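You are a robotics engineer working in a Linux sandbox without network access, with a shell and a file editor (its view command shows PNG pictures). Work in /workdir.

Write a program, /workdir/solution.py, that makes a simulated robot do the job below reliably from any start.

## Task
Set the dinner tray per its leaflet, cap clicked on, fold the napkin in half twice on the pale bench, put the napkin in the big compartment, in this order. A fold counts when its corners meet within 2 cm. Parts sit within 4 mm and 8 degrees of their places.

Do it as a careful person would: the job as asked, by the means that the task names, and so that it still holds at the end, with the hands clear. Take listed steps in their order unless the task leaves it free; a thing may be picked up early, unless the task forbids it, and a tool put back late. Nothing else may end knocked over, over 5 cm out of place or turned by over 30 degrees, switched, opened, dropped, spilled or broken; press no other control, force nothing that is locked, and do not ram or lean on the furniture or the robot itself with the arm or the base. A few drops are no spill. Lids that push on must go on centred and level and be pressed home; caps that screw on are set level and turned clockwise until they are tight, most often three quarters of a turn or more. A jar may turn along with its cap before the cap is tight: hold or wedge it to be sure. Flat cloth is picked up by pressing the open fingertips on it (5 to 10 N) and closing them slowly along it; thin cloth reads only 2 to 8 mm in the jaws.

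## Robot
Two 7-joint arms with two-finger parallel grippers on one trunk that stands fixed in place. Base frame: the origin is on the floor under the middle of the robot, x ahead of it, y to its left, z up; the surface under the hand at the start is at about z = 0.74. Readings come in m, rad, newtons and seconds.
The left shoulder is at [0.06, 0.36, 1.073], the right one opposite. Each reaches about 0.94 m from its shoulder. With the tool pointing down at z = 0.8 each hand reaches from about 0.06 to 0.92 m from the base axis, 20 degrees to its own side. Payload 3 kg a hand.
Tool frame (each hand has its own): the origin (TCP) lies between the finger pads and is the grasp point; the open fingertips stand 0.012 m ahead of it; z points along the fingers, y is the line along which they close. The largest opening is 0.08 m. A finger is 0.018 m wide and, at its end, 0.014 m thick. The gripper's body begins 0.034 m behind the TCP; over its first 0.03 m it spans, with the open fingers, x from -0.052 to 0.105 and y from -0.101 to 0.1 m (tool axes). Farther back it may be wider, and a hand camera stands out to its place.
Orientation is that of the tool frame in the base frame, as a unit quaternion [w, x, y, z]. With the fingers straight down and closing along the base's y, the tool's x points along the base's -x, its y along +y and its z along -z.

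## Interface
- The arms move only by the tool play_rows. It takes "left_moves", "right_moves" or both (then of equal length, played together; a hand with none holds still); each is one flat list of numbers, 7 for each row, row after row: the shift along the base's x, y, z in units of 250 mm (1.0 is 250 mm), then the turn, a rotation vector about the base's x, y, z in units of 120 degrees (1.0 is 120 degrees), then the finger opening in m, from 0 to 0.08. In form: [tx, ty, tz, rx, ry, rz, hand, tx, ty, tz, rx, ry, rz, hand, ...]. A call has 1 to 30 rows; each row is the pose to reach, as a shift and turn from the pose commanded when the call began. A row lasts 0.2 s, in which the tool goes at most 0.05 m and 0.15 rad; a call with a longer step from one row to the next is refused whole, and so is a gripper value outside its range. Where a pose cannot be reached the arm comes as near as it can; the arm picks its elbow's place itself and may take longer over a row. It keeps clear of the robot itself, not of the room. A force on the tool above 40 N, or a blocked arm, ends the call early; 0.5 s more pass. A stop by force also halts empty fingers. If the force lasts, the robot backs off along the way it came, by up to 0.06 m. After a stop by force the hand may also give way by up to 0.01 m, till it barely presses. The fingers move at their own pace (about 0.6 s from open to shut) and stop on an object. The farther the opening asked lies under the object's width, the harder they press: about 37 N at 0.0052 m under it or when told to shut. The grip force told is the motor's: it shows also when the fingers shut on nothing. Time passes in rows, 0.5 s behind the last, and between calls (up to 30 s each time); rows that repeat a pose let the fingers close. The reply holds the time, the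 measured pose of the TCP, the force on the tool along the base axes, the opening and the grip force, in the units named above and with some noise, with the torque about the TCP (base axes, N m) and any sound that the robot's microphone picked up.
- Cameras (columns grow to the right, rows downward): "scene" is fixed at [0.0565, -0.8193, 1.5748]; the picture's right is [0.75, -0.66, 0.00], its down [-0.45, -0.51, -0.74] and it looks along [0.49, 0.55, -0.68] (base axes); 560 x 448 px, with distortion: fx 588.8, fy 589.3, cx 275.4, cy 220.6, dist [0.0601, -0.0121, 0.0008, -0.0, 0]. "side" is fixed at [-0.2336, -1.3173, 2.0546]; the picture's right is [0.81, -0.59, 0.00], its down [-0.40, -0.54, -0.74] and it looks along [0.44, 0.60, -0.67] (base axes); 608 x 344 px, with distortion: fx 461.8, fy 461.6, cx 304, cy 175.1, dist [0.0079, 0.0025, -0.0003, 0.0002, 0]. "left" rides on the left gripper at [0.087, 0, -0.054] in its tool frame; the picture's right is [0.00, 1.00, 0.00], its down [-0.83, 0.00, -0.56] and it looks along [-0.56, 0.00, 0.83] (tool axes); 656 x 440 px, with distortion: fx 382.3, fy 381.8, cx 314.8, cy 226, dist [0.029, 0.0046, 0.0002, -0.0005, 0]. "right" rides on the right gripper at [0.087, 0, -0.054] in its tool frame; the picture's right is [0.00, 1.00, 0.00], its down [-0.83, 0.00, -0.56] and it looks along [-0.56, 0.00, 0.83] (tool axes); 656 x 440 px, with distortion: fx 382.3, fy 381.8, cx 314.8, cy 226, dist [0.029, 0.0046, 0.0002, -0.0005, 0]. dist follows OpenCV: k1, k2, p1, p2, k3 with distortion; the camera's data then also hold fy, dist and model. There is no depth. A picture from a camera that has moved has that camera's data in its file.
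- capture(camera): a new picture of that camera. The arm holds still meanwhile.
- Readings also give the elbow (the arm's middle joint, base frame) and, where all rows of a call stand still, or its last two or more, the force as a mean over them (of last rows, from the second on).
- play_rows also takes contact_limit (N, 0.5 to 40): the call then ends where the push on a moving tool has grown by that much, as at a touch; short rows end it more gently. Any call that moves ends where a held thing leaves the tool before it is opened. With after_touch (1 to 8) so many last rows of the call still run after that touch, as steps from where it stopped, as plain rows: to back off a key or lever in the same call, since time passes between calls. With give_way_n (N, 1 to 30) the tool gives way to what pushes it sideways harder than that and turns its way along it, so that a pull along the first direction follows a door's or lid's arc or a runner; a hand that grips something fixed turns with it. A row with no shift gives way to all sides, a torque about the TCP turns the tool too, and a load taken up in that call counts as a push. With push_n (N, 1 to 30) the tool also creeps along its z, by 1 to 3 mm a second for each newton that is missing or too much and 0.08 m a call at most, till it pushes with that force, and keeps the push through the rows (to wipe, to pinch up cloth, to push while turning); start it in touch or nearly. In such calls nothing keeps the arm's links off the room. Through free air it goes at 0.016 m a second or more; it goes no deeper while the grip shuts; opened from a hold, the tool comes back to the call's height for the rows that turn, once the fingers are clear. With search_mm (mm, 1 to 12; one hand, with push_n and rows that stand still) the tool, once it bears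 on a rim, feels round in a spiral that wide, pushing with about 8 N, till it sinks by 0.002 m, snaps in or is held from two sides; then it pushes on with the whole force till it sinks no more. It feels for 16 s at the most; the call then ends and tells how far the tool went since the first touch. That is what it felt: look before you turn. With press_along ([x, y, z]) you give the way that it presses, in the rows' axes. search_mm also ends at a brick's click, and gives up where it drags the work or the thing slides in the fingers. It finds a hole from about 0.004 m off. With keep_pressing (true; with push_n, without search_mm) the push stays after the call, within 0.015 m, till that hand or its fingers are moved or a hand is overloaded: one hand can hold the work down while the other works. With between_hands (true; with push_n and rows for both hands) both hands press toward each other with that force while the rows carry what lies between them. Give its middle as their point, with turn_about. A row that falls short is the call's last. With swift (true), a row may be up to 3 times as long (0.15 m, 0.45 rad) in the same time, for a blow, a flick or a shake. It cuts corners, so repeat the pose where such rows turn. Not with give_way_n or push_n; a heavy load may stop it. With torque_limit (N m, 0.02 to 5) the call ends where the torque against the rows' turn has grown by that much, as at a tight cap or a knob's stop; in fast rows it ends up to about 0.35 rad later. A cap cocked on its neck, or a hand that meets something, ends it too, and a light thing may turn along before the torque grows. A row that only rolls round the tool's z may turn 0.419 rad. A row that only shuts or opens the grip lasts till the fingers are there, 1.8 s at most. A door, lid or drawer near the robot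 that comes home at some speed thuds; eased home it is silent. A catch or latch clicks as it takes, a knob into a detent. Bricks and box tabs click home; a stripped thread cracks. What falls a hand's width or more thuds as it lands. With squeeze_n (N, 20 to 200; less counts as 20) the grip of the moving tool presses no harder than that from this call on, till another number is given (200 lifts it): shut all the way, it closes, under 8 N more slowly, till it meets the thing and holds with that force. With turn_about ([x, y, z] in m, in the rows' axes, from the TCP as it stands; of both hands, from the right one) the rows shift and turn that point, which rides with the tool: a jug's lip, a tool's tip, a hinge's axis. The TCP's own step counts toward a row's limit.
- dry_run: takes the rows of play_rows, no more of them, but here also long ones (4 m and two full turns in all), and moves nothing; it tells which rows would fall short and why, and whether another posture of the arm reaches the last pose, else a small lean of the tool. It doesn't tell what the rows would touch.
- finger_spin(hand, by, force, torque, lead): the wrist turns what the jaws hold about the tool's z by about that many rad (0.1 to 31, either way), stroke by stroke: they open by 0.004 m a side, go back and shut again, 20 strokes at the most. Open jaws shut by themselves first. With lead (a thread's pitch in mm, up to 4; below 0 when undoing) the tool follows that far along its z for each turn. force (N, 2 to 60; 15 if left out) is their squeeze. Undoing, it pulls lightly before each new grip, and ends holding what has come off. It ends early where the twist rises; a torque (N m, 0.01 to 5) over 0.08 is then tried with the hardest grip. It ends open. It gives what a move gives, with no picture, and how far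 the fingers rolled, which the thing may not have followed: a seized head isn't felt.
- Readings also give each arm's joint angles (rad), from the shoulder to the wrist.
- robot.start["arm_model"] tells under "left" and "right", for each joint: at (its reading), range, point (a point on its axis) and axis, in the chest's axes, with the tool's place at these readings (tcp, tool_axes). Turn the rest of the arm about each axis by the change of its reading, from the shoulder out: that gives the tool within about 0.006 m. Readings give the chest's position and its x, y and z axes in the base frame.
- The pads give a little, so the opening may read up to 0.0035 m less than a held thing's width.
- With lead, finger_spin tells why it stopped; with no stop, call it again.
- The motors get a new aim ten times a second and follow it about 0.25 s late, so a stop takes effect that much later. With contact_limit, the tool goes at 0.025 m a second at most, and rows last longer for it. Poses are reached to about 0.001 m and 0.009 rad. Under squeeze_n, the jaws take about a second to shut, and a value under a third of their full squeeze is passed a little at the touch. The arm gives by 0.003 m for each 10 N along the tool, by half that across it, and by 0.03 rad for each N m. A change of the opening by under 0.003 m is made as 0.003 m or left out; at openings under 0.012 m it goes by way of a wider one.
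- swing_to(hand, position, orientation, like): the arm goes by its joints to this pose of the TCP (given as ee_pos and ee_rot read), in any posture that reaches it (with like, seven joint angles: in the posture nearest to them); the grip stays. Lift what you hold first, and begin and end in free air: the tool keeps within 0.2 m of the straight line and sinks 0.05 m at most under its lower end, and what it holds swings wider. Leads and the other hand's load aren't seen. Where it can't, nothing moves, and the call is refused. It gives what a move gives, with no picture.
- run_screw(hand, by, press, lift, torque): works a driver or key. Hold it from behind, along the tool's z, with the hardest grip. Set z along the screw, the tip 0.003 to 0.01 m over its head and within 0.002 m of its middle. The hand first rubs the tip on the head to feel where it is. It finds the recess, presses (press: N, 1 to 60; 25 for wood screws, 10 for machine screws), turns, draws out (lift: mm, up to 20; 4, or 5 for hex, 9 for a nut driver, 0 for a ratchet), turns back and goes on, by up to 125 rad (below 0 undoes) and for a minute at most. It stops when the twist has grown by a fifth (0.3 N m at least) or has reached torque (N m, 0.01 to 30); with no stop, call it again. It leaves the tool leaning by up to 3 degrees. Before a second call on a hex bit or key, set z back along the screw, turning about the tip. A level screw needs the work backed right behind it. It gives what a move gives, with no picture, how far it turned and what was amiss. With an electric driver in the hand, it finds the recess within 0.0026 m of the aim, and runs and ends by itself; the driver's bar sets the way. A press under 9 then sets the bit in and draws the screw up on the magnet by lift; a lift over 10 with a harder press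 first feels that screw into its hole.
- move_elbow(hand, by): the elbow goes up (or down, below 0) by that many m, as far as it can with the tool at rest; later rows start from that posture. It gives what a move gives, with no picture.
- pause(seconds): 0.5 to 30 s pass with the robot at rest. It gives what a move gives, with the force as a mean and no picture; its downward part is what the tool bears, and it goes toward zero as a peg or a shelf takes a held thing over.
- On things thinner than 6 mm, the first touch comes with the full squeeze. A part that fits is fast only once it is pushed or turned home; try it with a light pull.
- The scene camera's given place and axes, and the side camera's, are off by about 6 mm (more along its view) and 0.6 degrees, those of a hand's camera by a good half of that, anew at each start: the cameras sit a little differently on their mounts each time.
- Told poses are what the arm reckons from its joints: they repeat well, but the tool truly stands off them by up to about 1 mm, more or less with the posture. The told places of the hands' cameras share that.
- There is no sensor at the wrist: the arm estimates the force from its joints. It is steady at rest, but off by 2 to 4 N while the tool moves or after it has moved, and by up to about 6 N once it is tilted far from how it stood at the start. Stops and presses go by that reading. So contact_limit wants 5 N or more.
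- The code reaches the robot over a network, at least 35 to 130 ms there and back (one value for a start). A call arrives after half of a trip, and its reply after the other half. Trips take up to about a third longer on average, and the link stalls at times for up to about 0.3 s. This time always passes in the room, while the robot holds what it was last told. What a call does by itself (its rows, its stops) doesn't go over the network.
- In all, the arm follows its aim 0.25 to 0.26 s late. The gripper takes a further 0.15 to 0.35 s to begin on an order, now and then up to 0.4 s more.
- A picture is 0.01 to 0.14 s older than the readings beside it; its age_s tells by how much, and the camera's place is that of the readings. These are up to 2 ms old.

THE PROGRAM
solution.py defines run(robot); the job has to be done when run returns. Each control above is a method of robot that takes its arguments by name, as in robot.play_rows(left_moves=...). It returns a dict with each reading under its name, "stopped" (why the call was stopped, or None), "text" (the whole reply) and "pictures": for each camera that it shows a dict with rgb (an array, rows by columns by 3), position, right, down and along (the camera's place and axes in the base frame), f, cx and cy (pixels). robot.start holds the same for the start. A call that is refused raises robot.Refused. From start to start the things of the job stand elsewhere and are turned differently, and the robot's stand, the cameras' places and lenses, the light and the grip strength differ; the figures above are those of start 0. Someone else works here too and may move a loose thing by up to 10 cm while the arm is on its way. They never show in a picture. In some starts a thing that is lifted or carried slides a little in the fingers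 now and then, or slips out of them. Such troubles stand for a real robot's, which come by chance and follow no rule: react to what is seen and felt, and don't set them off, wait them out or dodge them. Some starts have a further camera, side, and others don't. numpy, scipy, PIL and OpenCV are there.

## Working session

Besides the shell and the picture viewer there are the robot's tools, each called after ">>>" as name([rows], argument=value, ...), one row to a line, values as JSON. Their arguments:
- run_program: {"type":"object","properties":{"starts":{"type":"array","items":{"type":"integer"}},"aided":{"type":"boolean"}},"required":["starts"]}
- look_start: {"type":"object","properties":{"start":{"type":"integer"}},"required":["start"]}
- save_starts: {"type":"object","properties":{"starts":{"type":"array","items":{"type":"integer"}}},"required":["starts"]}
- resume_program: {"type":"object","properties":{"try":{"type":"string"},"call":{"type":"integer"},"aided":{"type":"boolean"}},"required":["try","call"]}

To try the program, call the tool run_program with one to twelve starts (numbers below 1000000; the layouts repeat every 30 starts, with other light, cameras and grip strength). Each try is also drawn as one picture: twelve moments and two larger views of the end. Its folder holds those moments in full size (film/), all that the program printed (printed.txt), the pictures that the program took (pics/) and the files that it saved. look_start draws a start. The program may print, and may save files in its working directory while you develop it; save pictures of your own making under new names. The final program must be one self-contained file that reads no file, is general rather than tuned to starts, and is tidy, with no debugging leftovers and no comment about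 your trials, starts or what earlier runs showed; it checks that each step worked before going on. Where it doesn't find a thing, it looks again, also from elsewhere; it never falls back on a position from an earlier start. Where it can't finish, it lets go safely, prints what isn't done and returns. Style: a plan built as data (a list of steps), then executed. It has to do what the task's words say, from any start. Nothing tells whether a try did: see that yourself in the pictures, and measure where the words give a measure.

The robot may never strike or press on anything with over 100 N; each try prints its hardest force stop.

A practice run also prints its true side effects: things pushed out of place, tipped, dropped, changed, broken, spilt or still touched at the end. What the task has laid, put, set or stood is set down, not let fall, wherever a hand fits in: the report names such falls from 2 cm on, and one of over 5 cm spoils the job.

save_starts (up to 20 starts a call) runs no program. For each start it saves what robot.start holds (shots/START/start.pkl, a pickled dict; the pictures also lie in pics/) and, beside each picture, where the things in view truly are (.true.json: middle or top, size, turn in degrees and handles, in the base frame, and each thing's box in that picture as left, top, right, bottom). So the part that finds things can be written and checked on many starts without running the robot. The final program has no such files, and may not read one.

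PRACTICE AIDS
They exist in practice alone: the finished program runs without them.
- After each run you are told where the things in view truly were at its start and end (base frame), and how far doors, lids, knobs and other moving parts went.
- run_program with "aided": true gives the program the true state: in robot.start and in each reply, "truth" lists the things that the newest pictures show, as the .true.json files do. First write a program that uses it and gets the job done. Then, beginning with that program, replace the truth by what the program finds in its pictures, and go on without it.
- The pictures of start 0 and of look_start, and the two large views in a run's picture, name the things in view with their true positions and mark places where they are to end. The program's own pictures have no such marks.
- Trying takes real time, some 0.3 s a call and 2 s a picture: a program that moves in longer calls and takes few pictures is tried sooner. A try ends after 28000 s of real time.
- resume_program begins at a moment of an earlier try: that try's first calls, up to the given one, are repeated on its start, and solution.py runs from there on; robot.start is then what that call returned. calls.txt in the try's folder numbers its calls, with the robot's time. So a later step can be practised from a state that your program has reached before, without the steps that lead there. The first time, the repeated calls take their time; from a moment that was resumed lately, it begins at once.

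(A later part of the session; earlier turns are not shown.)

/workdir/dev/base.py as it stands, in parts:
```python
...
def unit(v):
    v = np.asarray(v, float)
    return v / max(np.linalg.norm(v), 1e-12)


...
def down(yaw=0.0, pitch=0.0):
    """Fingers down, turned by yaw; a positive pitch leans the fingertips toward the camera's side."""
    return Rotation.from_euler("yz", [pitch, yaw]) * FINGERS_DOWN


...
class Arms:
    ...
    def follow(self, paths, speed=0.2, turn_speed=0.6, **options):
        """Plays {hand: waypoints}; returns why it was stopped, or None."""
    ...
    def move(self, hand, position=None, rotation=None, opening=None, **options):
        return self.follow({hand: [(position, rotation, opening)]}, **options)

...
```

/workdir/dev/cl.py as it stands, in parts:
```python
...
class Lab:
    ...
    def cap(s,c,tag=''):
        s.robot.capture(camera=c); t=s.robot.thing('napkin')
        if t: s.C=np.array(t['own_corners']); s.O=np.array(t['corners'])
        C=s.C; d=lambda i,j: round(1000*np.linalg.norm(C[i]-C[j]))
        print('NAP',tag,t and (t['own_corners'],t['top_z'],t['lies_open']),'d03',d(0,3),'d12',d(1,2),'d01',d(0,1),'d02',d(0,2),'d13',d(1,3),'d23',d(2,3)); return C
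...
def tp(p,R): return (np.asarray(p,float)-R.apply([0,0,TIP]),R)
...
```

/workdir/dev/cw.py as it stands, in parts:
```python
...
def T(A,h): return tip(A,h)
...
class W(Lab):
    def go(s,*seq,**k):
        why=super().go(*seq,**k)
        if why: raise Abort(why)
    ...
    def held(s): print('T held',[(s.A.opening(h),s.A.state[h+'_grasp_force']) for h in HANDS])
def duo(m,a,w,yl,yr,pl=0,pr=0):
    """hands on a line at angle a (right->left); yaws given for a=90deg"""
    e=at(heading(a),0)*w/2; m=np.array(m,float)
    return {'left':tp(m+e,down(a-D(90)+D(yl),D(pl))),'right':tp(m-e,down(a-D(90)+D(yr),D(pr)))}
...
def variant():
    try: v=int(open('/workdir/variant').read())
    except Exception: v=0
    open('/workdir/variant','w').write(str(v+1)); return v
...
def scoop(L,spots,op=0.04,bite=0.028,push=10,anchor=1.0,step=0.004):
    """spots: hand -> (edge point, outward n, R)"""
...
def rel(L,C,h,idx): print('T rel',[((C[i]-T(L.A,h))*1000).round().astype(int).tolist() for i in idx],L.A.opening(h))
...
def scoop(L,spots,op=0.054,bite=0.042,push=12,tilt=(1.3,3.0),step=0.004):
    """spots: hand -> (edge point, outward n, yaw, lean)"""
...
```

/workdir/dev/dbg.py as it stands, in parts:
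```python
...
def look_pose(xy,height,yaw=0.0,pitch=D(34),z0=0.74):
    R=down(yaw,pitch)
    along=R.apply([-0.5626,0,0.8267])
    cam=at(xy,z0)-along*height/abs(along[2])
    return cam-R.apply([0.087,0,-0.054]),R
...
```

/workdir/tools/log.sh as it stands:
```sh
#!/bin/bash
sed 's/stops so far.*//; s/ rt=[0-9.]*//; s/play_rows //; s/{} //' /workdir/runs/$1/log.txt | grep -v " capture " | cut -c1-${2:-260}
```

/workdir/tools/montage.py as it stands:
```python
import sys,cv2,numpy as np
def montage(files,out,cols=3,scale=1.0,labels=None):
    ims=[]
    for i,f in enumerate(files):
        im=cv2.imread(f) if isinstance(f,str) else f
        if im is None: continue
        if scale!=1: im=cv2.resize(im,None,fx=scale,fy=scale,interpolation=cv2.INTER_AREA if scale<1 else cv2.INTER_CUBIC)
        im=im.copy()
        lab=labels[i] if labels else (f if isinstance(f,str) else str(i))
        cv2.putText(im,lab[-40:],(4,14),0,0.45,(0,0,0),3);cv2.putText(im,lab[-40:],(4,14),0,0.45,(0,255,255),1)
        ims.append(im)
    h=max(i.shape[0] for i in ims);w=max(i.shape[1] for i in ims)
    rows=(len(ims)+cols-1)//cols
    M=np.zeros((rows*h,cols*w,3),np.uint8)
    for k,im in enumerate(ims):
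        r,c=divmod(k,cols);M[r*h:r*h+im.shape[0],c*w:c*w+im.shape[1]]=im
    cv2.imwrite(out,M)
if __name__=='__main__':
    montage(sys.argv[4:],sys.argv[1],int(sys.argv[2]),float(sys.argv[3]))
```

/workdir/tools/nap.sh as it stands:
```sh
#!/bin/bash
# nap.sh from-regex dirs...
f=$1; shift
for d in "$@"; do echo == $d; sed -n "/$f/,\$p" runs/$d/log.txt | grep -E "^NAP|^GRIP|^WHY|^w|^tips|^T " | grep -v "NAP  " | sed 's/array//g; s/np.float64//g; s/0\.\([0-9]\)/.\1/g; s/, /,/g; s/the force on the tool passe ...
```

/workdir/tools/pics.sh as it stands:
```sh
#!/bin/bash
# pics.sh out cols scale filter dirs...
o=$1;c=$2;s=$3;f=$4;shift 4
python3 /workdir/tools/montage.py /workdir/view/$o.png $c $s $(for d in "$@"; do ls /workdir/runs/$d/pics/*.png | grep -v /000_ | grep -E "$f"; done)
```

```bash
cd /workdir; tools/pics.sh out 4 0.6 "." 046_start4; tools/nap.sh NAP 046_start4; tools/log.sh 046_start4 200 | tail -50
```

```text
== 046_start4
NAP s [[.296,-.234,.744],[.306,-.237,.752],[.621,-.24,.742],[.617,-.239,.741]],.757,.51 d03 321 d12 315 d01 13 d02 325 d13 311 d23 4
w2 [ .6248 -.098 ] [ .6212 -.2271]
GRIP None ['left',12.6,.0055,8.2,[ .5879,-.0987, .7435],'right',11.6,.0055,9.7,[ .5833,-.2254, .7418]]
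T rel [[2,-14,1],[3,-3,7]] .0055
T held [.0051,4.5,.0023,43.5]
NAP hang2 [[.617,-.263,.741],[.606,-.279,.768],[.598,-.267,1.041],[.598,-.258,1.05]],1.063,.08 d03 310 d12 273 d01 33 d02 301 d13 283 d23 13
NAP before2 [[.597,-.267,.741],[.595,-.278,.741],[.466,-.267,.877],[.466,-.258,.885]],.898,.25 d03 195 d12 188 d01 11 d02 189 d13 194 d23 12
T rel [[0,-13,-2],[0,-4,6]] .0023
NAP mid2 [[.597,-.266,.741],[.595,-.278,.741],[.531,-.277,.802],[.532,-.268,.811]],.824,.27 d03 96 d12 88 d01 12 d02 91 d13 95 d23 13
NAP down2 [[.607,-.267,.741],[.605,-.279,.741],[.566,-.277,.748],[.566,-.268,.757]],.77,.26 d03 44 d12 40 d01 12 d02 43 d13 44 d23 13
tips [ .5658 -.1367  .7511] [ .5657 -.2636  .7509]
NAP fold2 [[.609,-.267,.741],[.608,-.279,.741],[.576,-.277,.745],[.583,-.272,.745]],.769,.26 d03 27 d12 32 d01 12 d02 35 d13 26 d23 9
T fold2 at call 20
GRIP None ['right',11.5,.0028,8.7,[ .5749,-.2544, .7427]]
T rel [[37,-12,-2],[13,-9,-3],[8,5,18],[-8,-9,-1]] .0028
T rel [[34,-18,-21],[8,-21,-21],[7,6,18],[-7,-9,-1]] .0025
NAP dragged [[.629,-.555,.747],[.6,-.552,.745],[.622,-.554,.774],[.608,-.569,.755]],.774,.25 d03 26 d12 36 d01 29 d02 28 d13 21 d23 28
NAP end [[.631,-.557,.747],[.601,-.552,.745],[.639,-.581,.766],[.614,-.58,.748]],.771,.26 d03 29 d12 52 d01 30 d02 32 d13 31 d23 31
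NAP s ([[0.296, -0.234, 0.744], [0.306, -0.237, 0.752], [0.621, -0.24, 0.742], [0.617, -0.239, 0.741]], 0.757, 0.51) d03 321 d12 315 d01 13 d02 325 d13 311 d23 4
w2 [ 0.6248 -0.098 ] [ 0.6212 -0.2271]
  #2 t=158.5 | l[17] [0.6044, -0.084, 0.8323] F[1.0, 0.0, 0.3] o=0.0541 g=0.1 | r[17] [0.6021, -0.2368, 0.8325] F[0.1, -1.1, 0.2] o=0.0541 g=0.0
  #3 t=159.6 | l[2] [0.6093, -0.0953, 0.7761] F[0.1, 0.7, 0.3] o=0.0541 g=0.0 | r[2] [0.6059, -0.2263, 0.7771] F[0.4, 0.6, 1.0] o=0.0541 g=0.1
  #4 t=160.6 | l[2] [0.6108, -0.0941, 0.7578] F[0.7, 0.4, 0.5] o=0.0541 g=0.0 | r[2] [0.6064, -0.2278, 0.7578] F[0.2, -1.3, -0.3] o=0.0541 g=0.1
  #5 {'push_n': 12, 'press_along': [0, 0, -1]} t=165.3 | l[20] [0.5885, -0.0955, 0.7551] F[3.7, -0.6, 12.6] o=0.0055 g=8.2 | r[20] [0.5838, -0.2254, 0.7538] F[3.8, 0.9, 11.6] o=0.0055 g=9.7
GRIP None [('left', np.float64(12.6), 0.0055, 8.2, array([ 0.5879, -0.0987,  0.7435])), ('right', np.float64(11.6), 0.0055, 9.7, array([ 0.5833, -0.2254,  0.7418]))]
NAP  ([[0.302, -0.236, 0.744], [0.313, -0.239, 0.753], [0.585, -0.239, 0.743], [0.586, -0.228, 0.749]], 0.759, 0.46) d03 284 d12 272 d01 15 d02 283 d13 273 d23 13
T rel [[2, -14, 1], [3, -3, 7]] 0.0055
  #7 t=170.1 | l[20] [0.5958, -0.1227, 1.055] F[1.1, -2.6, 0.4] o=0.0051 g=4.5 | r[20] [0.5976, -0.2565, 1.0561] F[-0.6, 2.6, 0.7] o=0.0023 g=43.5
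T held [(0.0051, 4.5), (0.0023, 43.5)]
NAP hang2 ([[0.617, -0.263, 0.741], [0.606, -0.279, 0.768], [0.598, -0.267, 1.041], [0.598, -0.258, 1.05]], 1.063, 0.08) d03 310 d12 273 d01 33 d02 301 d13 283 d23 13
  #9 t=174.0 | l[16] [0.4654, -0.1238, 0.8907] F[0.1, -1.3, 0.1] o=0.0051 g=4.6 | r[16] [0.4655, -0.2568, 0.891] F[-1.2, 1.7, 0.3] o=0.0023 g=43.9
NAP  ([[0.597, -0.267, 0.741], [0.595, -0.278, 0.741], [0.466, -0.267, 0.877], [0.466, -0.258, 0.885]], 0.898, 0.25) d03 195 d12 188 d01 11 d02 189 d13 194 d23 12
NAP before2 ([[0.597, -0.267, 0.741], [0.595, -0.278, 0.741], [0.466, -0.267, 0.877], [0.466, -0.258, 0.885]], 0.898, 0.25) d03 195 d12 188 d01 11 d02 189 d13 194 d23 12
T rel [[0, -13, -2], [0, -4, 6]] 0.0023
  #12 t=176.4 | l[7] [0.5311, -0.1343, 0.8168] F[0.7, -0.5, 0.9] o=0.0051 g=4.9 | r[7] [0.531, -0.2664, 0.8165] F[0.2, 1.5, -0.7] o=0.0023 g=43.0
NAP mid2 ([[0.597, -0.266, 0.741], [0.595, -0.278, 0.741], [0.531, -0.277, 0.802], [0.532, -0.268, 0.811]], 0.824, 0.27) d03 96 d12 88 d01 12 d02 91 d13 95 d23 13
  #14 t=178.5 | l[6] [0.5658, -0.1338, 0.7627] F[1.5, -0.5, 1.3] o=0.0051 g=5.2 | r[6] [0.5657, -0.2665, 0.7625] F[0.0, 1.1, -1.2] o=0.0023 g=43.1
NAP down2 ([[0.607, -0.267, 0.741], [0.605, -0.279, 0.741], [0.566, -0.277, 0.748], [0.566, -0.268, 0.757]], 0.77, 0.26) d03 44 d12 40 d01 12 d02 43 d13 44 d23 13
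tips [ 0.5658 -0.1367  0.7511] [ 0.5657 -0.2636  0.7509]
  #16 t=181.9 | l[13] [0.5963, -0.1334, 0.8116] F[1.0, 0.3, -0.5] o=0.0621 g=0.1 | r[13] [0.5961, -0.2675, 0.8128] F[2.6, -0.3, -3.2] o=0.0621 g=0.2
NAP  ([[0.609, -0.267, 0.741], [0.608, -0.279, 0.741], [0.576, -0.277, 0.745], [0.583, -0.272, 0.745]], 0.769, 0.26) d03 27 d12 32 d01 12 d02 35 d13 26 d23 9
  #18 t=184.7 | l[10] [0.451, 0.1498, 1.0122] F[0.5, -0.2, -0.1] o=0.0621 g=0.0
  #19 t=187.3 | r[10] [0.5492, -0.171, 0.9268] F[0.6, 1.2, 1.0] o=0.08 g=0.0
NAP fold2 ([[0.609, -0.267, 0.741], [0.608, -0.279, 0.741], [0.576, -0.277, 0.745], [0.583, -0.272, 0.745]], 0.769, 0.26) d03 27 d12 32 d01 12 d02 35 d13 26 d23 9
T fold2 at call 20
  #21 t=189.2 | r[5] [0.6034, -0.283, 0.8404] F[1.2, -0.6, 0.5] o=0.057 g=0.0
  #22 t=190.5 | r[3] [0.5926, -0.2716, 0.7769] F[1.6, 0.9, -0.5] o=0.057 g=0.0
  #23 t=191.5 | r[2] [0.5927, -0.2723, 0.7587] F[1.2, 1.9, -0.7] o=0.057 g=0.0
  #24 {'push_n': 12, 'press_along': [0, 0, -1]} t=196.3 | r[21] [0.5755, -0.2551, 0.7547] F[3.6, -5.1, 11.5] o=0.0028 g=8.7
GRIP None [('right', np.float64(11.5), 0.0028, 8.7, array([ 0.5749, -0.2544,  0.7427]))]
NAP  ([[0.612, -0.266, 0.741], [0.588, -0.263, 0.74], [0.583, -0.249, 0.761], [0.567, -0.263, 0.742]], 0.769, 0.25) d03 45 d12 26 d01 24 d02 39 d13 21 d23 29
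T rel [[37, -12, -2], [13, -9, -3], [8, 5, 18], [-8, -9, -1]] 0.0028
  #26 t=197.7 | r[3] [0.572, -0.2528, 0.774] F[-0.6, -0.6, -1.6] o=0.0025 g=8.5
NAP  ([[0.606, -0.271, 0.741], [0.58, -0.274, 0.741], [0.579, -0.247, 0.78], [0.565, -0.262, 0.761]], 0.78, 0.25) d03 46 d12 47 d01 26 d02 53 d13 28 d23 28
T rel [[34, -18, -21], [8, -21, -21], [7, 6, 18], [-7, -9, -1]] 0.0025
  #28 t=203.3 | r[24] [0.6151, -0.5605, 0.7683] F[1.1, 1.4, 0.7] o=0.0025 g=8.5
NAP dragged ([[0.629, -0.555, 0.747], [0.6, -0.552, 0.745], [0.622, -0.554, 0.774], [0.608, -0.569, 0.755]], 0.774, 0.25) d03 26 d12 36 d01 29 d02 28 d13 21 d23 28
  #30 t=206.5 | r[12] [0.633, -0.5773, 0.8165] F[1.5, 1.1, -1.7] o=0.0497 g=0.0
  #31 t=208.9 | r[9] [0.5754, -0.4852, 0.9467] F[1.6, -0.4, 0.3] o=0.0798 g=0.1
NAP end ([[0.631, -0.557, 0.747], [0.601, -0.552, 0.745], [0.639, -0.581, 0.766], [0.614, -0.58, 0.748]], 0.771, 0.26) d03 29 d12 52 d01 30 d02 32 d13 31 d23 31
```

View /workdir/view/out.png

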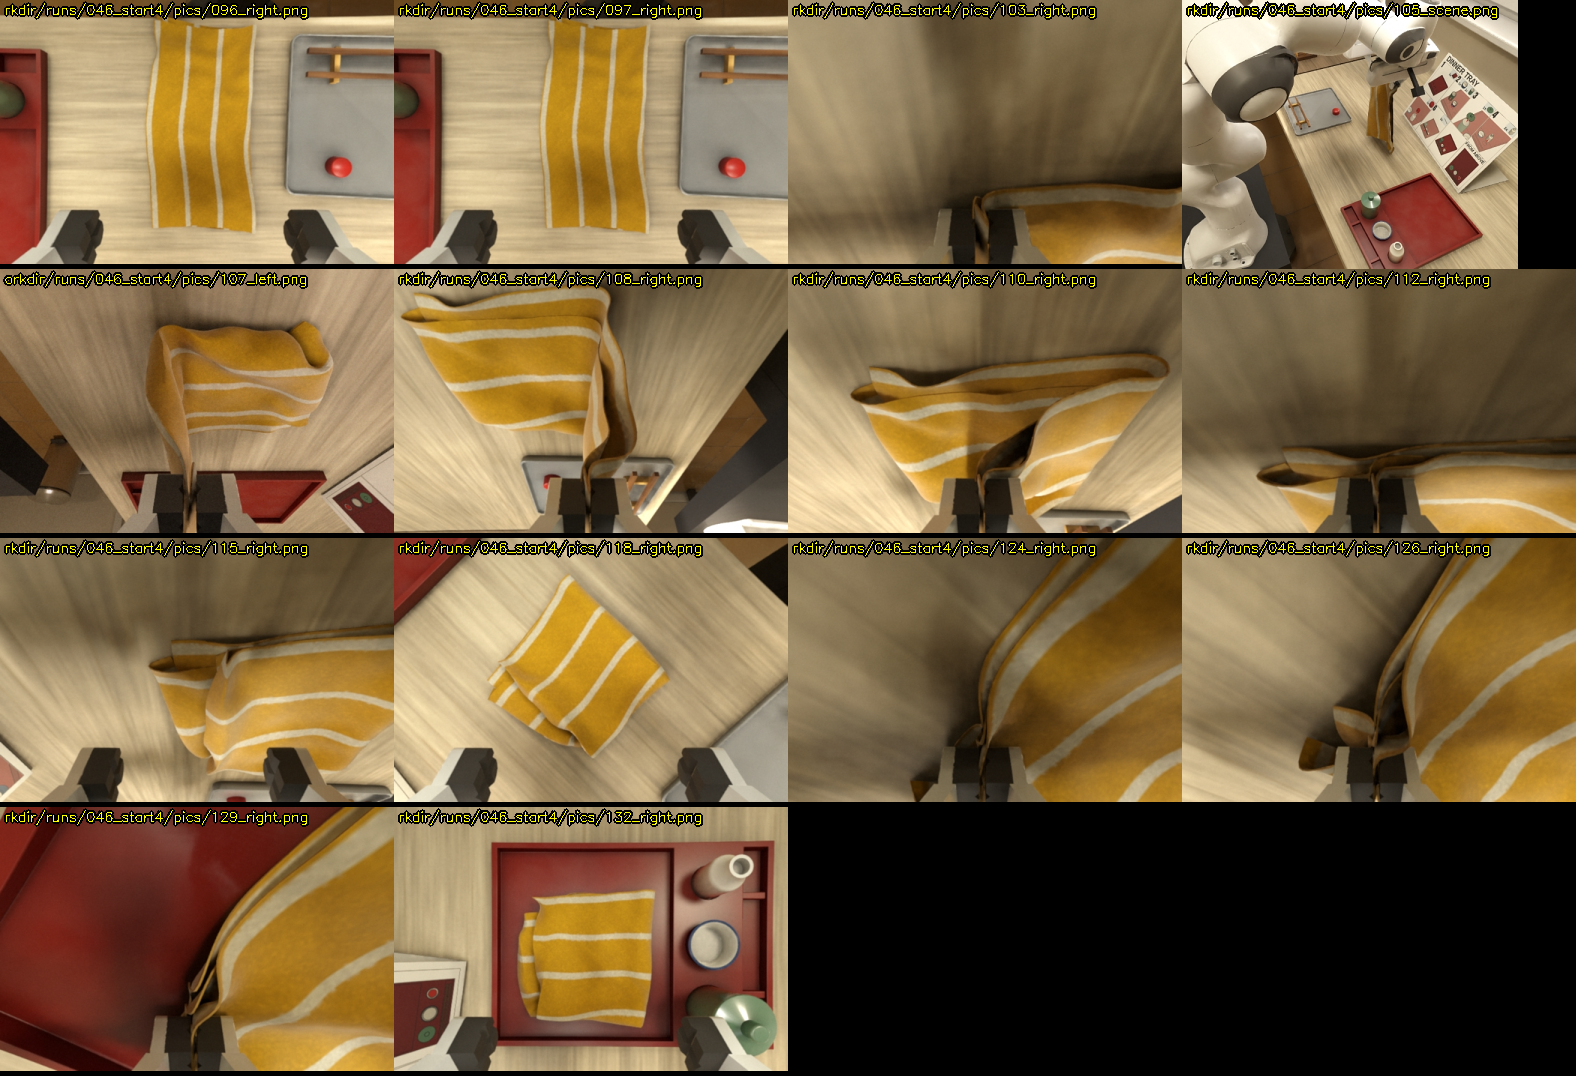

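View /workdir/start0/pics/000_scene.png

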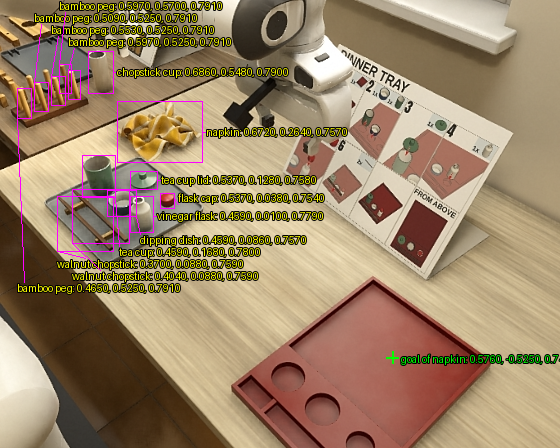

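```bash
cd /workdir
cat > dev/ce.py <<'E'
from cw import *
def unscoop2(L,dirs,op,z,anchor=1.0,step=0.008,push=None):
    A=L.A; t={h:T(A,h)[:2] for h in dirs}; R={h:A.rot(h) for h in dirs}
    gs=np.r_[np.arange(0.014,op,step),op,op]
    S=lambda h,s,zz: tp(at(t[h]+np.array(dirs[h])*s,zz),R[h])
    A.follow({h:[S(h,anchor*g/2,z)+(g,) for g in gs]+[S(h,anchor*op/2,z+0.05)] for h in dirs},speed=0.06)
def scoopE2(L,C,bite=0.042,side=0.012,ll=0,lr=-15,tilt=(1.3,3.0)):
    A=L.A; O=L.O; op=bite+0.012
    far=np.argsort(-C[:,0])[:2]; free=[i for i in range(4) if i not in far]
    n=unit(C[far,:2].mean(0)-C[free,:2].mean(0)); u=np.array([-n[1],n[0]]); a=math.atan2(u[1],u[0])
    el=n*max(C[far,:2]@n)+u*(min(C[far,:2]@u)-side)
    k=O[np.argmax(O[:,0]-O[:,1]),:2]; er=n*(k@n)+u*(k@u+side+0.002)
    sp={'left':(el,n,a-D(180),ll),'right':(er,n,a,lr)}; print('w2',el,er)
    m=(el+er)/2-0.02*n
    L.go({h:v+(op,) for h,v in duo(at(m,0.90),a,0.3,-90,90,ll,lr).items()},duo(at(m,0.82),a,0.15,-90,90,ll,lr))
    scoop(L,sp,op,bite,12,tilt); C=L.cap('left'); rel(L,C,'left',far); L.cap('right')
    return far,free
def foldE2(L,far,free,x0=0.63,ll=0,lr=-15,y=-0.15,ahead=0.005,anchor=-1,op=0.05,zr=0.751):
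    A=L.A
    d=T(A,'left')-T(A,'right'); a=math.atan2(d[1],d[0]); w=np.linalg.norm(d[:2]); m=(T(A,'left')+T(A,'right'))/2
    Q=lambda x,y,z,a=D(90),pl=-14,pr=-14: duo([x,y,z],a,w,-90,90,pl,pr)
    L.go(Q(*m[:2],0.77,a,ll,lr),Q(0.52,y,0.88),Q(0.51,y,1.05),Q(x0,y,1.05),speed=0.12)
    L.held(); C=L.cap('scene','hang2')
    L.go(Q(x0,y,1.025),Q(x0-0.05,y,0.995),Q(x0-0.19,y,0.895),Q(x0-0.135,y,0.89),speed=0.1)
    L.cap('right'); C=L.cap('left','before2'); rel(L,C,'left',far)
    off=C[far,1].mean()-T(A,'left')[1]
    goal=lambda C: C[free,:2].mean(0)+[-ahead,-off-w/2]
    t=goal(C)
    L.go(Q(t[0]-0.06,t[1],0.855),Q(t[0]-0.022,t[1],0.805),speed=0.08); C=L.cap('left','mid2')
    t=goal(C)
    L.go(Q(t[0]-0.004,t[1],0.77),speed=0.08); C=L.cap('left','low2')
    t=goal(C)
    L.go(Q(*t,zr),speed=0.06)
    L.cap('left','down2'); L.cap('right'); print('tips',T(A,'left'),T(A,'right'))
    unscoop2(L,{h:(1,0) for h in HANDS},op,zr,anchor)
    L.cap('left')
    L.go({'left':tp([0.45,0.15,1.0],down(D(-90)))})
    A.move('right',*look_pose((x0-0.08,y),0.28,D(0)),0.08)
    return L.cap('right','fold2')
def transferE(L,C,bite=0.04,tilt=(2.5,5),along=0.07,end=(0.585,-0.575),zc=0.768):
    A=L.A; h='right'; O=L.O; op=bite+0.015
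    p,q=sorted(O[np.argsort(O[:,1])[:2],:2],key=lambda p:p[0]); u=unit(q-p); n=np.array([u[1],-u[0]]); a=math.atan2(u[1],u[0])
    e=q-along*u; print('w3',e,np.linalg.norm(e-[0.06,-0.36]))
    A.move(h,at(e,0.84),down(a),op)
    scoop(L,{h:(e,n,a,0)},op,bite,12,tilt); C=L.cap(h,'scooped4')
    A.follow({h:[tp(at(T(A,h),zc),down(a))]},speed=0.05); C=L.cap(h,'up4')
    A.follow({h:[tp(at((end[0],-0.36),zc),down(0)),tp(at(end,zc),down(0)),tp(at(end,0.7555),down(0))]},speed=0.08); L.cap(h,'dragged'); L.cap('scene')
    unscoop2(L,{h:(0,-1)},bite+0.005,0.7555)
    A.move(h,*look_pose((0.576,-0.525),0.3,D(90)),0.08)
    return L.cap(h,'end')
E
echo 0 > variant
cat > solution.py <<'E'
import sys; sys.path.insert(0,'/workdir/dev')
from ce import *
def run(robot):
    L=W(robot); v=variant()
    k=[dict(anchor=-1,ahead=0.004),dict(anchor=0,ahead=0.012),dict(anchor=1,ahead=0.016)][v%3]; print('T',k)
    try:
        C=L.cap('right','s')
        far,free=scoopE2(L,C); print('T scooped at',L.robot.n)
        C=foldE2(L,far,free,**k); print('T fold2 at call',L.robot.n)
        C=transferE(L,C)
    except Abort as e: print('WHY abort',e)
E
grep -n "" runs/025_start4/calls.txt | sed -n '70,78p'; tools/nap.sh "NAP fold1" 025_start4 | head -3
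```

```text
70:70 145.9 s play_rows
71:71 146.0 s capture
72:72 148.9 s play_rows
73:73 152.8 s play_rows
74:74 154.5 s play_rows
75:75 154.6 s capture
76:76 159.4 s play_rows
77:77 160.6 s play_rows
78:78 161.6 s play_rows
== 025_start4
NAP fold1 [[.314,-.112,.741],[.321,-.12,.741],[.638,-.118,.741],[.633,-.112,.742]],.756,.51 d03 319 d12 317 d01 11 d02 324 d13 312 d23 8
T fold1 at call 16
```

>>> resume_program(try="025_start4", call=75, aided=true)

```text
start 4: the program ran to its end; ended at 215 s after 37 calls; force stops 0; side effects: none; picture: runs/047_start4/film.png
truly, at the start (base frame, m): tea cup middle [0.45, 0.169, 0.78], turned -92.0 degrees; dipping dish middle [0.447, 0.087, 0.757], turned -92.0 degrees; vinegar flask middle [0.444, 0.012, 0.779], turned -92.0 degrees; tea cup lid middle [0.526, 0.127, 0.758], turned -92.0 degrees; walnut chopstick middle [0.358, 0.093, 0.759], turned -92.0 degrees; walnut chopstick middle [0.392, 0.091, 0.759], turned -92.0 degrees; flask cap middle [0.523, 0.037, 0.754], turned -92.0 degrees; napkin middle [0.672, 0.264, 0.757], its own corners [[0.613, 0.327, 0.741], [0.594, 0.187, 0.741], [0.751, 0.198, 0.741], [0.734, 0.344, 0.741]], 25% lying open; pale bench top [0.696, -0.25, 0.74], turned -90.0 degrees; big compartment top [0.576, -0.525, 0.745], turned -90.0 degrees; grey prep tray middle [0.45, 0.089, 0.748], turned -92.0 degrees; dinner tray leaflet middle [0.847, -0.306, 0.873], turned -97.0 degrees; dinner tray middle [0.521, -0.525, 0.748], turned -90.0 degrees; bamboo peg middle [0.509, 0.525, 0.791], turned -90.0 degrees; bamboo peg middle [0.465, 0.525, 0.791], turned -90.0 degrees; bamboo peg middle [0.553, 0.525, 0.791], turned -90.0 degrees
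truly, at the end (base frame, m): tea cup middle [0.426, -0.473, 0.781], turned -97.0 degrees; dipping dish middle [0.42, -0.548, 0.758], turned -57.0 degrees; vinegar flask middle [0.414, -0.623, 0.78], turned -52.0 degrees; tea cup lid middle [0.426, -0.473, 0.825], turned -127.0 degrees; walnut chopstick middle [0.358, 0.093, 0.759], turned -92.0 degrees; walnut chopstick middle [0.392, 0.091, 0.759], turned -92.0 degrees; flask cap middle [0.523, 0.037, 0.754], turned -92.0 degrees; napkin middle [0.579, -0.54, 0.752], its own corners [[0.635, -0.451, 0.747], [0.639, -0.472, 0.746], [0.659, -0.464, 0.746], [0.657, -0.458, 0.746]], 26% lying open; pale bench top [0.696, -0.25, 0.74], turned -90.0 degrees; big compartment top [0.567, -0.56, 0.745], turned -95.0 degrees; dinner tray middle [0.512, -0.556, 0.748], turned -95.0 degrees; grey prep tray middle [0.45, 0.089, 0.748], turned -92.0 degrees; dinner tray leaflet middle [0.847, -0.306, 0.873], turned -97.0 degrees; bamboo peg middle [0.465, 0.525, 0.791], turned -90.0 degrees; bamboo peg middle [0.509, 0.525, 0.791], turned -90.0 degrees
```

```bash
cd /workdir; tools/pics.sh out 4 0.6 "." 047_start4; tools/nap.sh NAP 047_start4; tools/log.sh 047_start4 200 | tail -14
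```

```text
== 047_start4
NAP s [[.314,-.112,.741],[.321,-.12,.741],[.638,-.118,.741],[.633,-.112,.742]],.756,.51 d03 319 d12 317 d01 11 d02 324 d13 312 d23 8
w2 [ .638 -.13 ] [ .639 -.253]
GRIP None ['left',12.4,.0032,43.0,[ .6009,-.1312, .7419],'right',11.6,.0044,9.4,[ .6008,-.2536, .7437]]
T rel [[1,11,-1],[1,17,2]] .0032
T scooped at 7
T held [.003,43.4,.0039,8.2]
NAP hang2 [[.612,-.061,.758],[.62,-.067,.759],[.627,-.077,1.038],[.628,-.071,1.04]],1.06,.06 d03 283 d12 279 d01 10 d02 281 d13 281 d23 6
NAP before2 [[.616,-.04,.744],[.619,-.054,.747],[.496,-.079,.887],[.496,-.073,.888]],.908,.24 d03 190 d12 188 d01 15 d02 191 d13 188 d23 6
T rel [[1,10,-2],[1,16,-1]] .003
NAP mid2 [[.617,-.04,.743],[.62,-.054,.745],[.593,-.05,.802],[.593,-.043,.803]],.823,.22 d03 65 d12 63 d01 14 d02 64 d13 65 d23 7
NAP low2 [[.617,-.04,.743],[.62,-.054,.747],[.611,-.05,.767],[.612,-.044,.769]],.789,.22 d03 27 d12 22 d01 15 d02 27 d13 25 d23 6
NAP down2 [[.617,-.04,.741],[.621,-.054,.742],[.615,-.049,.748],[.616,-.043,.75]],.77,.22 d03 10 d12 10 d01 15 d02 12 d13 14 d23 6
tips [ .6146 -.0599  .7514] [ .615  -.1823  .7513]
NAP fold2 [[.611,-.048,.741],[.612,-.062,.742],[.632,-.058,.741],[.632,-.054,.741]],.766,.26 d03 22 d12 20 d01 14 d02 23 d13 22 d23 4
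T fold2 at call 24
w3 [ .5412 -.1984] .5076408291909436
GRIP None ['right',12.8,.0062,25.5,[ .5468,-.1592, .7443]]
NAP scooped4 [[.6,-.04,.741],[.603,-.053,.742],[.627,-.043,.741],[.625,-.037,.741]],.778,.24 d03 25 d12 26 d01 13 d02 27 d13 27 d23 6
NAP up4 [[.599,-.04,.741],[.603,-.056,.741],[.626,-.052,.741],[.624,-.046,.741]],.799,.24 d03 26 d12 23 d01 16 d02 30 d13 23 d23 6
NAP dragged [[.636,-.449,.752],[.64,-.468,.747],[.661,-.461,.746],[.659,-.455,.746]],.792,.24 d03 25 d12 22 d01 20 d02 28 d13 23 d23 6
NAP end [[.635,-.451,.747],[.639,-.472,.746],[.659,-.464,.746],[.657,-.458,.746]],.782,.26 d03 23 d12 22 d01 21 d02 27 d13 23 d23 6
  #25 t=192.8 | r[5] [0.5408, -0.1984, 0.8401] F[1.0, 1.3, 1.4] o=0.0547 g=0.1
  #26 t=193.8 | r[2] [0.5422, -0.186, 0.777] F[0.5, -0.4, -0.1] o=0.0547 g=0.1
  #27 t=194.8 | r[2] [0.5422, -0.1874, 0.7586] F[-0.1, 1.1, 0.8] o=0.0547 g=0.0
  #28 {'push_n': 12, 'press_along': [0, 0, -1]} t=199.5 | r[20] [0.5466, -0.1603, 0.7562] F[-0.5, -0.4, 12.8] o=0.0062 g=25.5
GRIP None [('right', np.float64(12.8), 0.0062, 25.5, array([ 0.5468, -0.1592,  0.7443]))]
NAP scooped4 ([[0.6, -0.04, 0.741], [0.603, -0.053, 0.742], [0.627, -0.043, 0.741], [0.625, -0.037, 0.741]], 0.778, 0.24) d03 25 d12 26 d01 13 d02 27 d13 27 d23 6
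  #30 t=201.4 | r[3] [0.5441, -0.1596, 0.774] F[0.4, 1.2, -1.7] o=0.0025 g=43.0
NAP up4 ([[0.599, -0.04, 0.741], [0.603, -0.056, 0.741], [0.626, -0.052, 0.741], [0.624, -0.046, 0.741]], 0.799, 0.24) d03 26 d12 23 d01 16 d02 30 d13 23 d23 6
  #32 t=207.8 | r[28] [0.586, -0.5748, 0.7681] F[1.0, 1.0, 2.9] o=0.0025 g=42.9
NAP dragged ([[0.636, -0.449, 0.752], [0.64, -0.468, 0.747], [0.661, -0.461, 0.746], [0.659, -0.455, 0.746]], 0.792, 0.24) d03 25 d12 22 d01 20 d02 28 d13 23 d23 6
NAP  ([[0.636, -0.449, 0.752], [0.64, -0.468, 0.747], [0.661, -0.461, 0.746], [0.659, -0.455, 0.746]], 0.792, 0.24) d03 25 d12 22 d01 20 d02 28 d13 23 d23 6
  #35 t=210.9 | r[11] [0.5853, -0.5968, 0.8164] F[1.2, 0.1, -3.0] o=0.0446 g=0.1
  #36 t=214.4 | r[14] [0.5758, -0.4849, 0.9463] F[0.6, 0.1, -0.9] o=0.0796 g=0.0
NAP end ([[0.635, -0.451, 0.747], [0.639, -0.472, 0.746], [0.659, -0.464, 0.746], [0.657, -0.458, 0.746]], 0.782, 0.26) d03 23 d12 22 d01 21 d02 27 d13 23 d23 6
```

View /workdir/view/out.png

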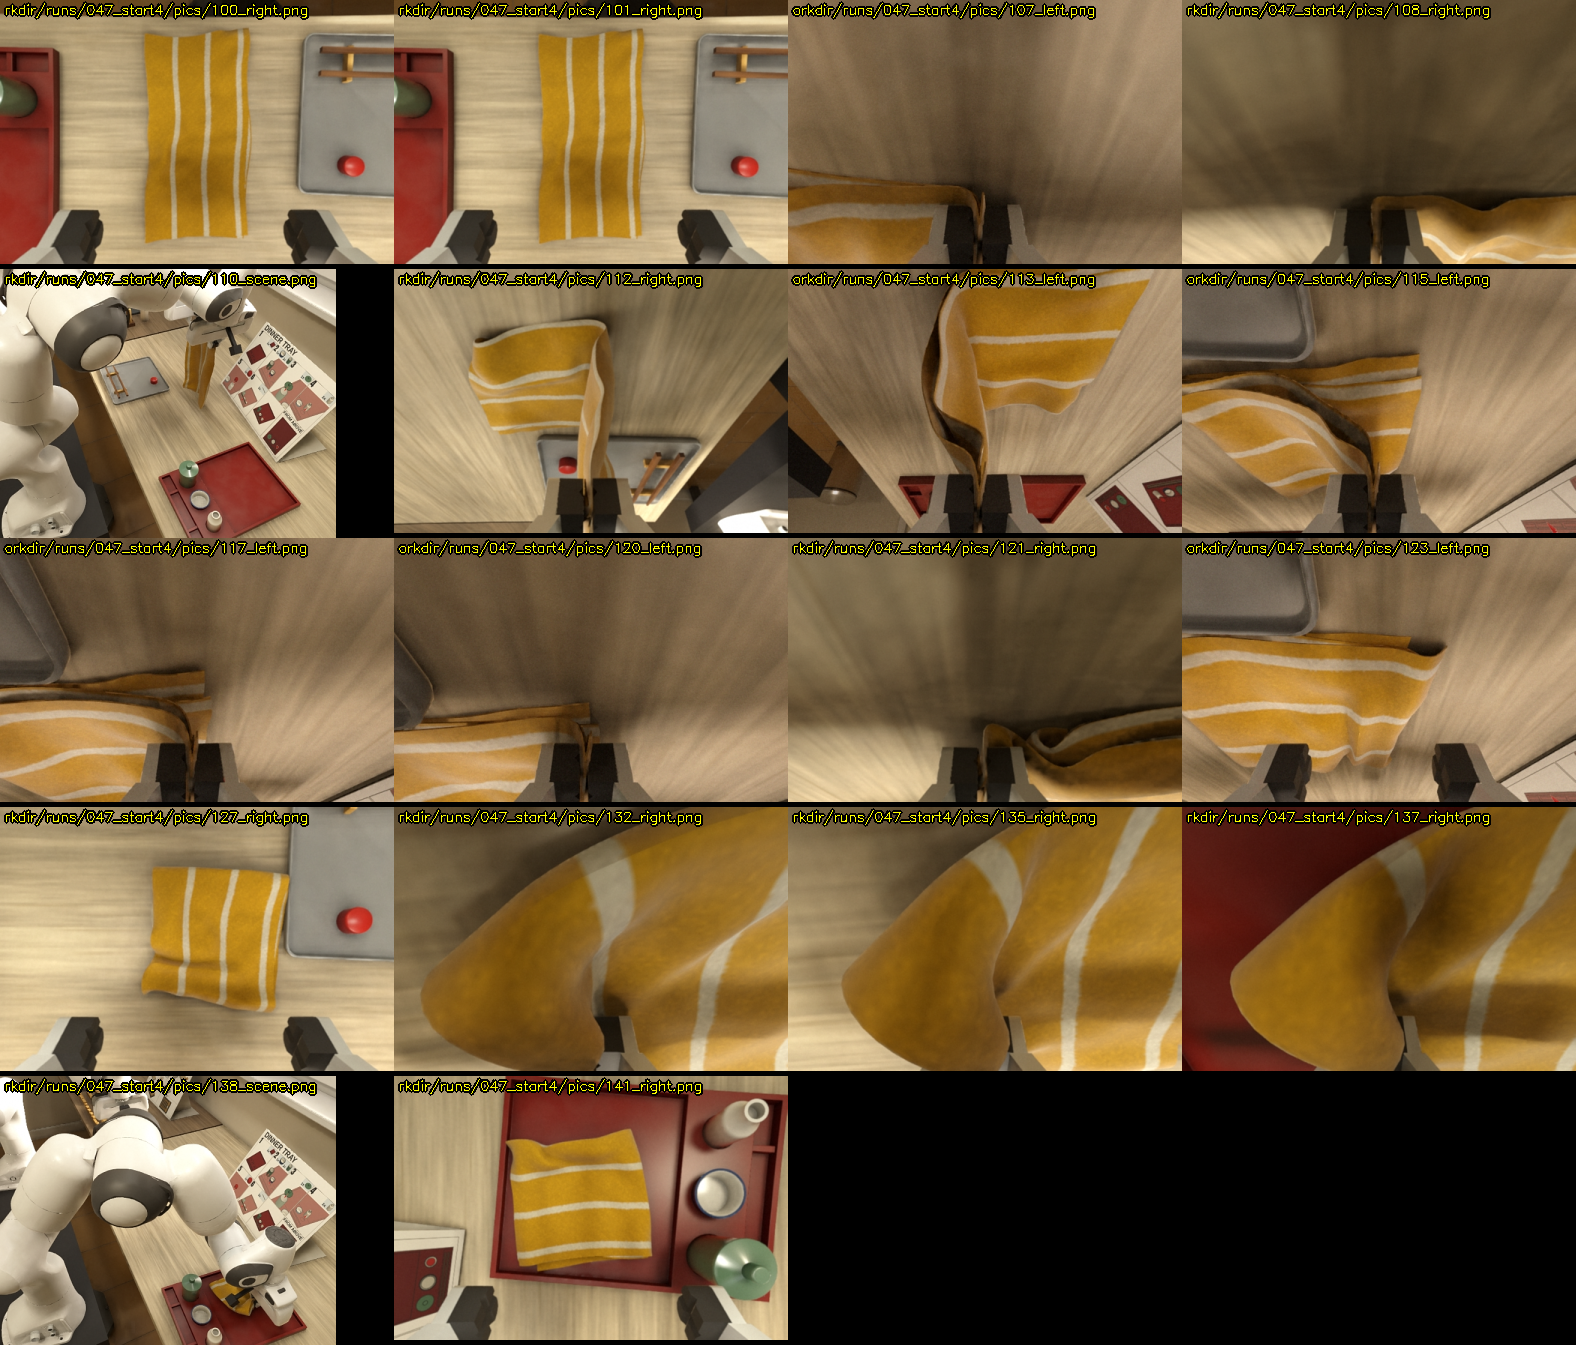

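```bash
cd /workdir; echo 0 > variant
cat > solution.py <<'E'
import sys; sys.path.insert(0,'/workdir/dev')
from ce import *
def run(robot):
    L=W(robot); v=variant()
    k=[dict(anchor=-1,ahead=0.02),dict(anchor=0,ahead=0.02),dict(anchor=1,ahead=0.02)][v%3]; print('T',k)
    k2=[dict(zc=0.79),dict(zc=0.80,along=0.05,bite=0.03),dict(zc=0.785,along=0.06,bite=0.035)][v%3]; print('T',k2)
    try:
        C=L.cap('right','s')
        far,free=scoopE2(L,C); print('T scooped at',L.robot.n)
        C=foldE2(L,far,free,y=-0.17,x0=0.65,**k); print('T fold2 at call',L.robot.n)
        C=transferE(L,C,**k2)
    except Abort as e: print('WHY abort',e)
E
```

```text
(no output)
```

>>> resume_program(try="025_start4", call=75, aided=true)

```text
start 4: the program ran to its end; ended at 214 s after 37 calls; force stops 0; side effects: none; picture: runs/048_start4/film.png
truly, at the start (base frame, m): tea cup middle [0.45, 0.169, 0.78], turned -92.0 degrees; dipping dish middle [0.447, 0.087, 0.757], turned -92.0 degrees; vinegar flask middle [0.444, 0.012, 0.779], turned -92.0 degrees; tea cup lid middle [0.526, 0.127, 0.758], turned -92.0 degrees; walnut chopstick middle [0.358, 0.093, 0.759], turned -92.0 degrees; walnut chopstick middle [0.392, 0.091, 0.759], turned -92.0 degrees; flask cap middle [0.523, 0.037, 0.754], turned -92.0 degrees; napkin middle [0.672, 0.264, 0.757], its own corners [[0.613, 0.327, 0.741], [0.594, 0.187, 0.741], [0.751, 0.198, 0.741], [0.734, 0.344, 0.741]], 25% lying open; pale bench top [0.696, -0.25, 0.74], turned -90.0 degrees; big compartment top [0.576, -0.525, 0.745], turned -90.0 degrees; grey prep tray middle [0.45, 0.089, 0.748], turned -92.0 degrees; dinner tray leaflet middle [0.847, -0.306, 0.873], turned -97.0 degrees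; dinner tray middle [0.521, -0.525, 0.748], turned -90.0 degrees; bamboo peg middle [0.509, 0.525, 0.791], turned -90.0 degrees; bamboo peg middle [0.465, 0.525, 0.791], turned -90.0 degrees; bamboo peg middle [0.553, 0.525, 0.791], turned -90.0 degrees
truly, at the end (base frame, m): tea cup middle [0.428, -0.45, 0.781], turned -92.0 degrees; dipping dish middle [0.428, -0.525, 0.758], turned -52.0 degrees; vinegar flask middle [0.429, -0.6, 0.78], turned -47.0 degrees; tea cup lid middle [0.428, -0.45, 0.825], turned -122.0 degrees; walnut chopstick middle [0.358, 0.093, 0.759], turned -92.0 degrees; walnut chopstick middle [0.392, 0.091, 0.759], turned -92.0 degrees; flask cap middle [0.523, 0.037, 0.754], turned -92.0 degrees; napkin middle [0.58, -0.523, 0.749], its own corners [[0.597, -0.409, 0.753], [0.603, -0.414, 0.748], [0.618, -0.428, 0.746], [0.601, -0.433, 0.751]], 27% lying open; pale bench top [0.696, -0.25, 0.74], turned -90.0 degrees; big compartment top [0.576, -0.525, 0.745], turned -90.0 degrees; dinner tray middle [0.521, -0.525, 0.748], turned -90.0 degrees; grey prep tray middle [0.45, 0.089, 0.748], turned -92.0 degrees; dinner tray leaflet middle [0.847, -0.306, 0.873], turned -97.0 degrees; bamboo peg middle [0.465, 0.525, 0.791], turned -90.0 degrees; bamboo peg middle [0.509, 0.525, 0.791], turned -90.0 degrees
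```

>>> resume_program(try="025_start4", call=75, aided=true)

```text
start 4: the program ran to its end; ended at 214 s after 37 calls; force stops 0; side effects: none; picture: runs/049_start4/film.png
truly, at the start (base frame, m): tea cup middle [0.45, 0.169, 0.78], turned -92.0 degrees; dipping dish middle [0.447, 0.087, 0.757], turned -92.0 degrees; vinegar flask middle [0.444, 0.012, 0.779], turned -92.0 degrees; tea cup lid middle [0.526, 0.127, 0.758], turned -92.0 degrees; walnut chopstick middle [0.358, 0.093, 0.759], turned -92.0 degrees; walnut chopstick middle [0.392, 0.091, 0.759], turned -92.0 degrees; flask cap middle [0.523, 0.037, 0.754], turned -92.0 degrees; napkin middle [0.672, 0.264, 0.757], its own corners [[0.613, 0.327, 0.741], [0.594, 0.187, 0.741], [0.751, 0.198, 0.741], [0.734, 0.344, 0.741]], 25% lying open; pale bench top [0.696, -0.25, 0.74], turned -90.0 degrees; big compartment top [0.576, -0.525, 0.745], turned -90.0 degrees; grey prep tray middle [0.45, 0.089, 0.748], turned -92.0 degrees; dinner tray leaflet middle [0.847, -0.306, 0.873], turned -97.0 degrees; dinner tray middle [0.521, -0.525, 0.748], turned -90.0 degrees; bamboo peg middle [0.509, 0.525, 0.791], turned -90.0 degrees; bamboo peg middle [0.465, 0.525, 0.791], turned -90.0 degrees; bamboo peg middle [0.553, 0.525, 0.791], turned -90.0 degrees
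truly, at the end (base frame, m): tea cup middle [0.428, -0.45, 0.781], turned -92.0 degrees; dipping dish middle [0.428, -0.525, 0.758], turned -52.0 degrees; vinegar flask middle [0.429, -0.6, 0.78], turned -47.0 degrees; tea cup lid middle [0.428, -0.45, 0.825], turned -122.0 degrees; walnut chopstick middle [0.358, 0.093, 0.759], turned -92.0 degrees; walnut chopstick middle [0.392, 0.091, 0.759], turned -92.0 degrees; flask cap middle [0.523, 0.037, 0.754], turned -92.0 degrees; napkin middle [0.568, -0.5, 0.751], its own corners [[0.553, -0.356, 0.755], [0.558, -0.366, 0.762], [0.623, -0.447, 0.748], [0.613, -0.445, 0.749]], 32% lying open; pale bench top [0.696, -0.25, 0.74], turned -90.0 degrees; big compartment top [0.576, -0.525, 0.745], turned -90.0 degrees; dinner tray middle [0.521, -0.525, 0.748], turned -90.0 degrees; grey prep tray middle [0.45, 0.089, 0.748], turned -92.0 degrees; dinner tray leaflet middle [0.847, -0.306, 0.873], turned -97.0 degrees; bamboo peg middle [0.465, 0.525, 0.791], turned -90.0 degrees; bamboo peg middle [0.509, 0.525, 0.791], turned -90.0 degrees
```

>>> resume_program(try="025_start4", call=75, aided=true)

```text
start 4: the program ran to its end; ended at 214 s after 37 calls; force stops 0; side effects: none; picture: runs/050_start4/film.png
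truly, at the start (base frame, m): tea cup middle [0.45, 0.169, 0.78], turned -92.0 degrees; dipping dish middle [0.447, 0.087, 0.757], turned -92.0 degrees; vinegar flask middle [0.444, 0.012, 0.779], turned -92.0 degrees; tea cup lid middle [0.526, 0.127, 0.758], turned -92.0 degrees; walnut chopstick middle [0.358, 0.093, 0.759], turned -92.0 degrees; walnut chopstick middle [0.392, 0.091, 0.759], turned -92.0 degrees; flask cap middle [0.523, 0.037, 0.754], turned -92.0 degrees; napkin middle [0.672, 0.264, 0.757], its own corners [[0.613, 0.327, 0.741], [0.594, 0.187, 0.741], [0.751, 0.198, 0.741], [0.734, 0.344, 0.741]], 25% lying open; pale bench top [0.696, -0.25, 0.74], turned -90.0 degrees; big compartment top [0.576, -0.525, 0.745], turned -90.0 degrees; grey prep tray middle [0.45, 0.089, 0.748], turned -92.0 degrees; dinner tray leaflet middle [0.847, -0.306, 0.873], turned -97.0 degrees; dinner tray middle [0.521, -0.525, 0.748], turned -90.0 degrees; bamboo peg middle [0.509, 0.525, 0.791], turned -90.0 degrees; bamboo peg middle [0.465, 0.525, 0.791], turned -90.0 degrees; bamboo peg middle [0.553, 0.525, 0.791], turned -90.0 degrees
truly, at the end (base frame, m): tea cup middle [0.428, -0.45, 0.781], turned -92.0 degrees; dipping dish middle [0.428, -0.525, 0.758], turned -52.0 degrees; vinegar flask middle [0.429, -0.6, 0.78], turned -47.0 degrees; tea cup lid middle [0.428, -0.45, 0.825], turned -122.0 degrees; walnut chopstick middle [0.358, 0.093, 0.759], turned -92.0 degrees; walnut chopstick middle [0.392, 0.091, 0.759], turned -92.0 degrees; flask cap middle [0.523, 0.037, 0.754], turned -92.0 degrees; napkin middle [0.58, -0.507, 0.75], its own corners [[0.576, -0.375, 0.768], [0.582, -0.384, 0.77], [0.644, -0.44, 0.746], [0.631, -0.444, 0.749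]], 30% lying open; pale bench top [0.696, -0.25, 0.74], turned -90.0 degrees; big compartment top [0.576, -0.525, 0.745], turned -90.0 degrees; dinner tray middle [0.521, -0.525, 0.748], turned -90.0 degrees; grey prep tray middle [0.45, 0.089, 0.748], turned -92.0 degrees; dinner tray leaflet middle [0.847, -0.306, 0.873], turned -97.0 degrees; bamboo peg middle [0.465, 0.525, 0.791], turned -90.0 degrees; bamboo peg middle [0.509, 0.525, 0.791], turned -90.0 degrees
```

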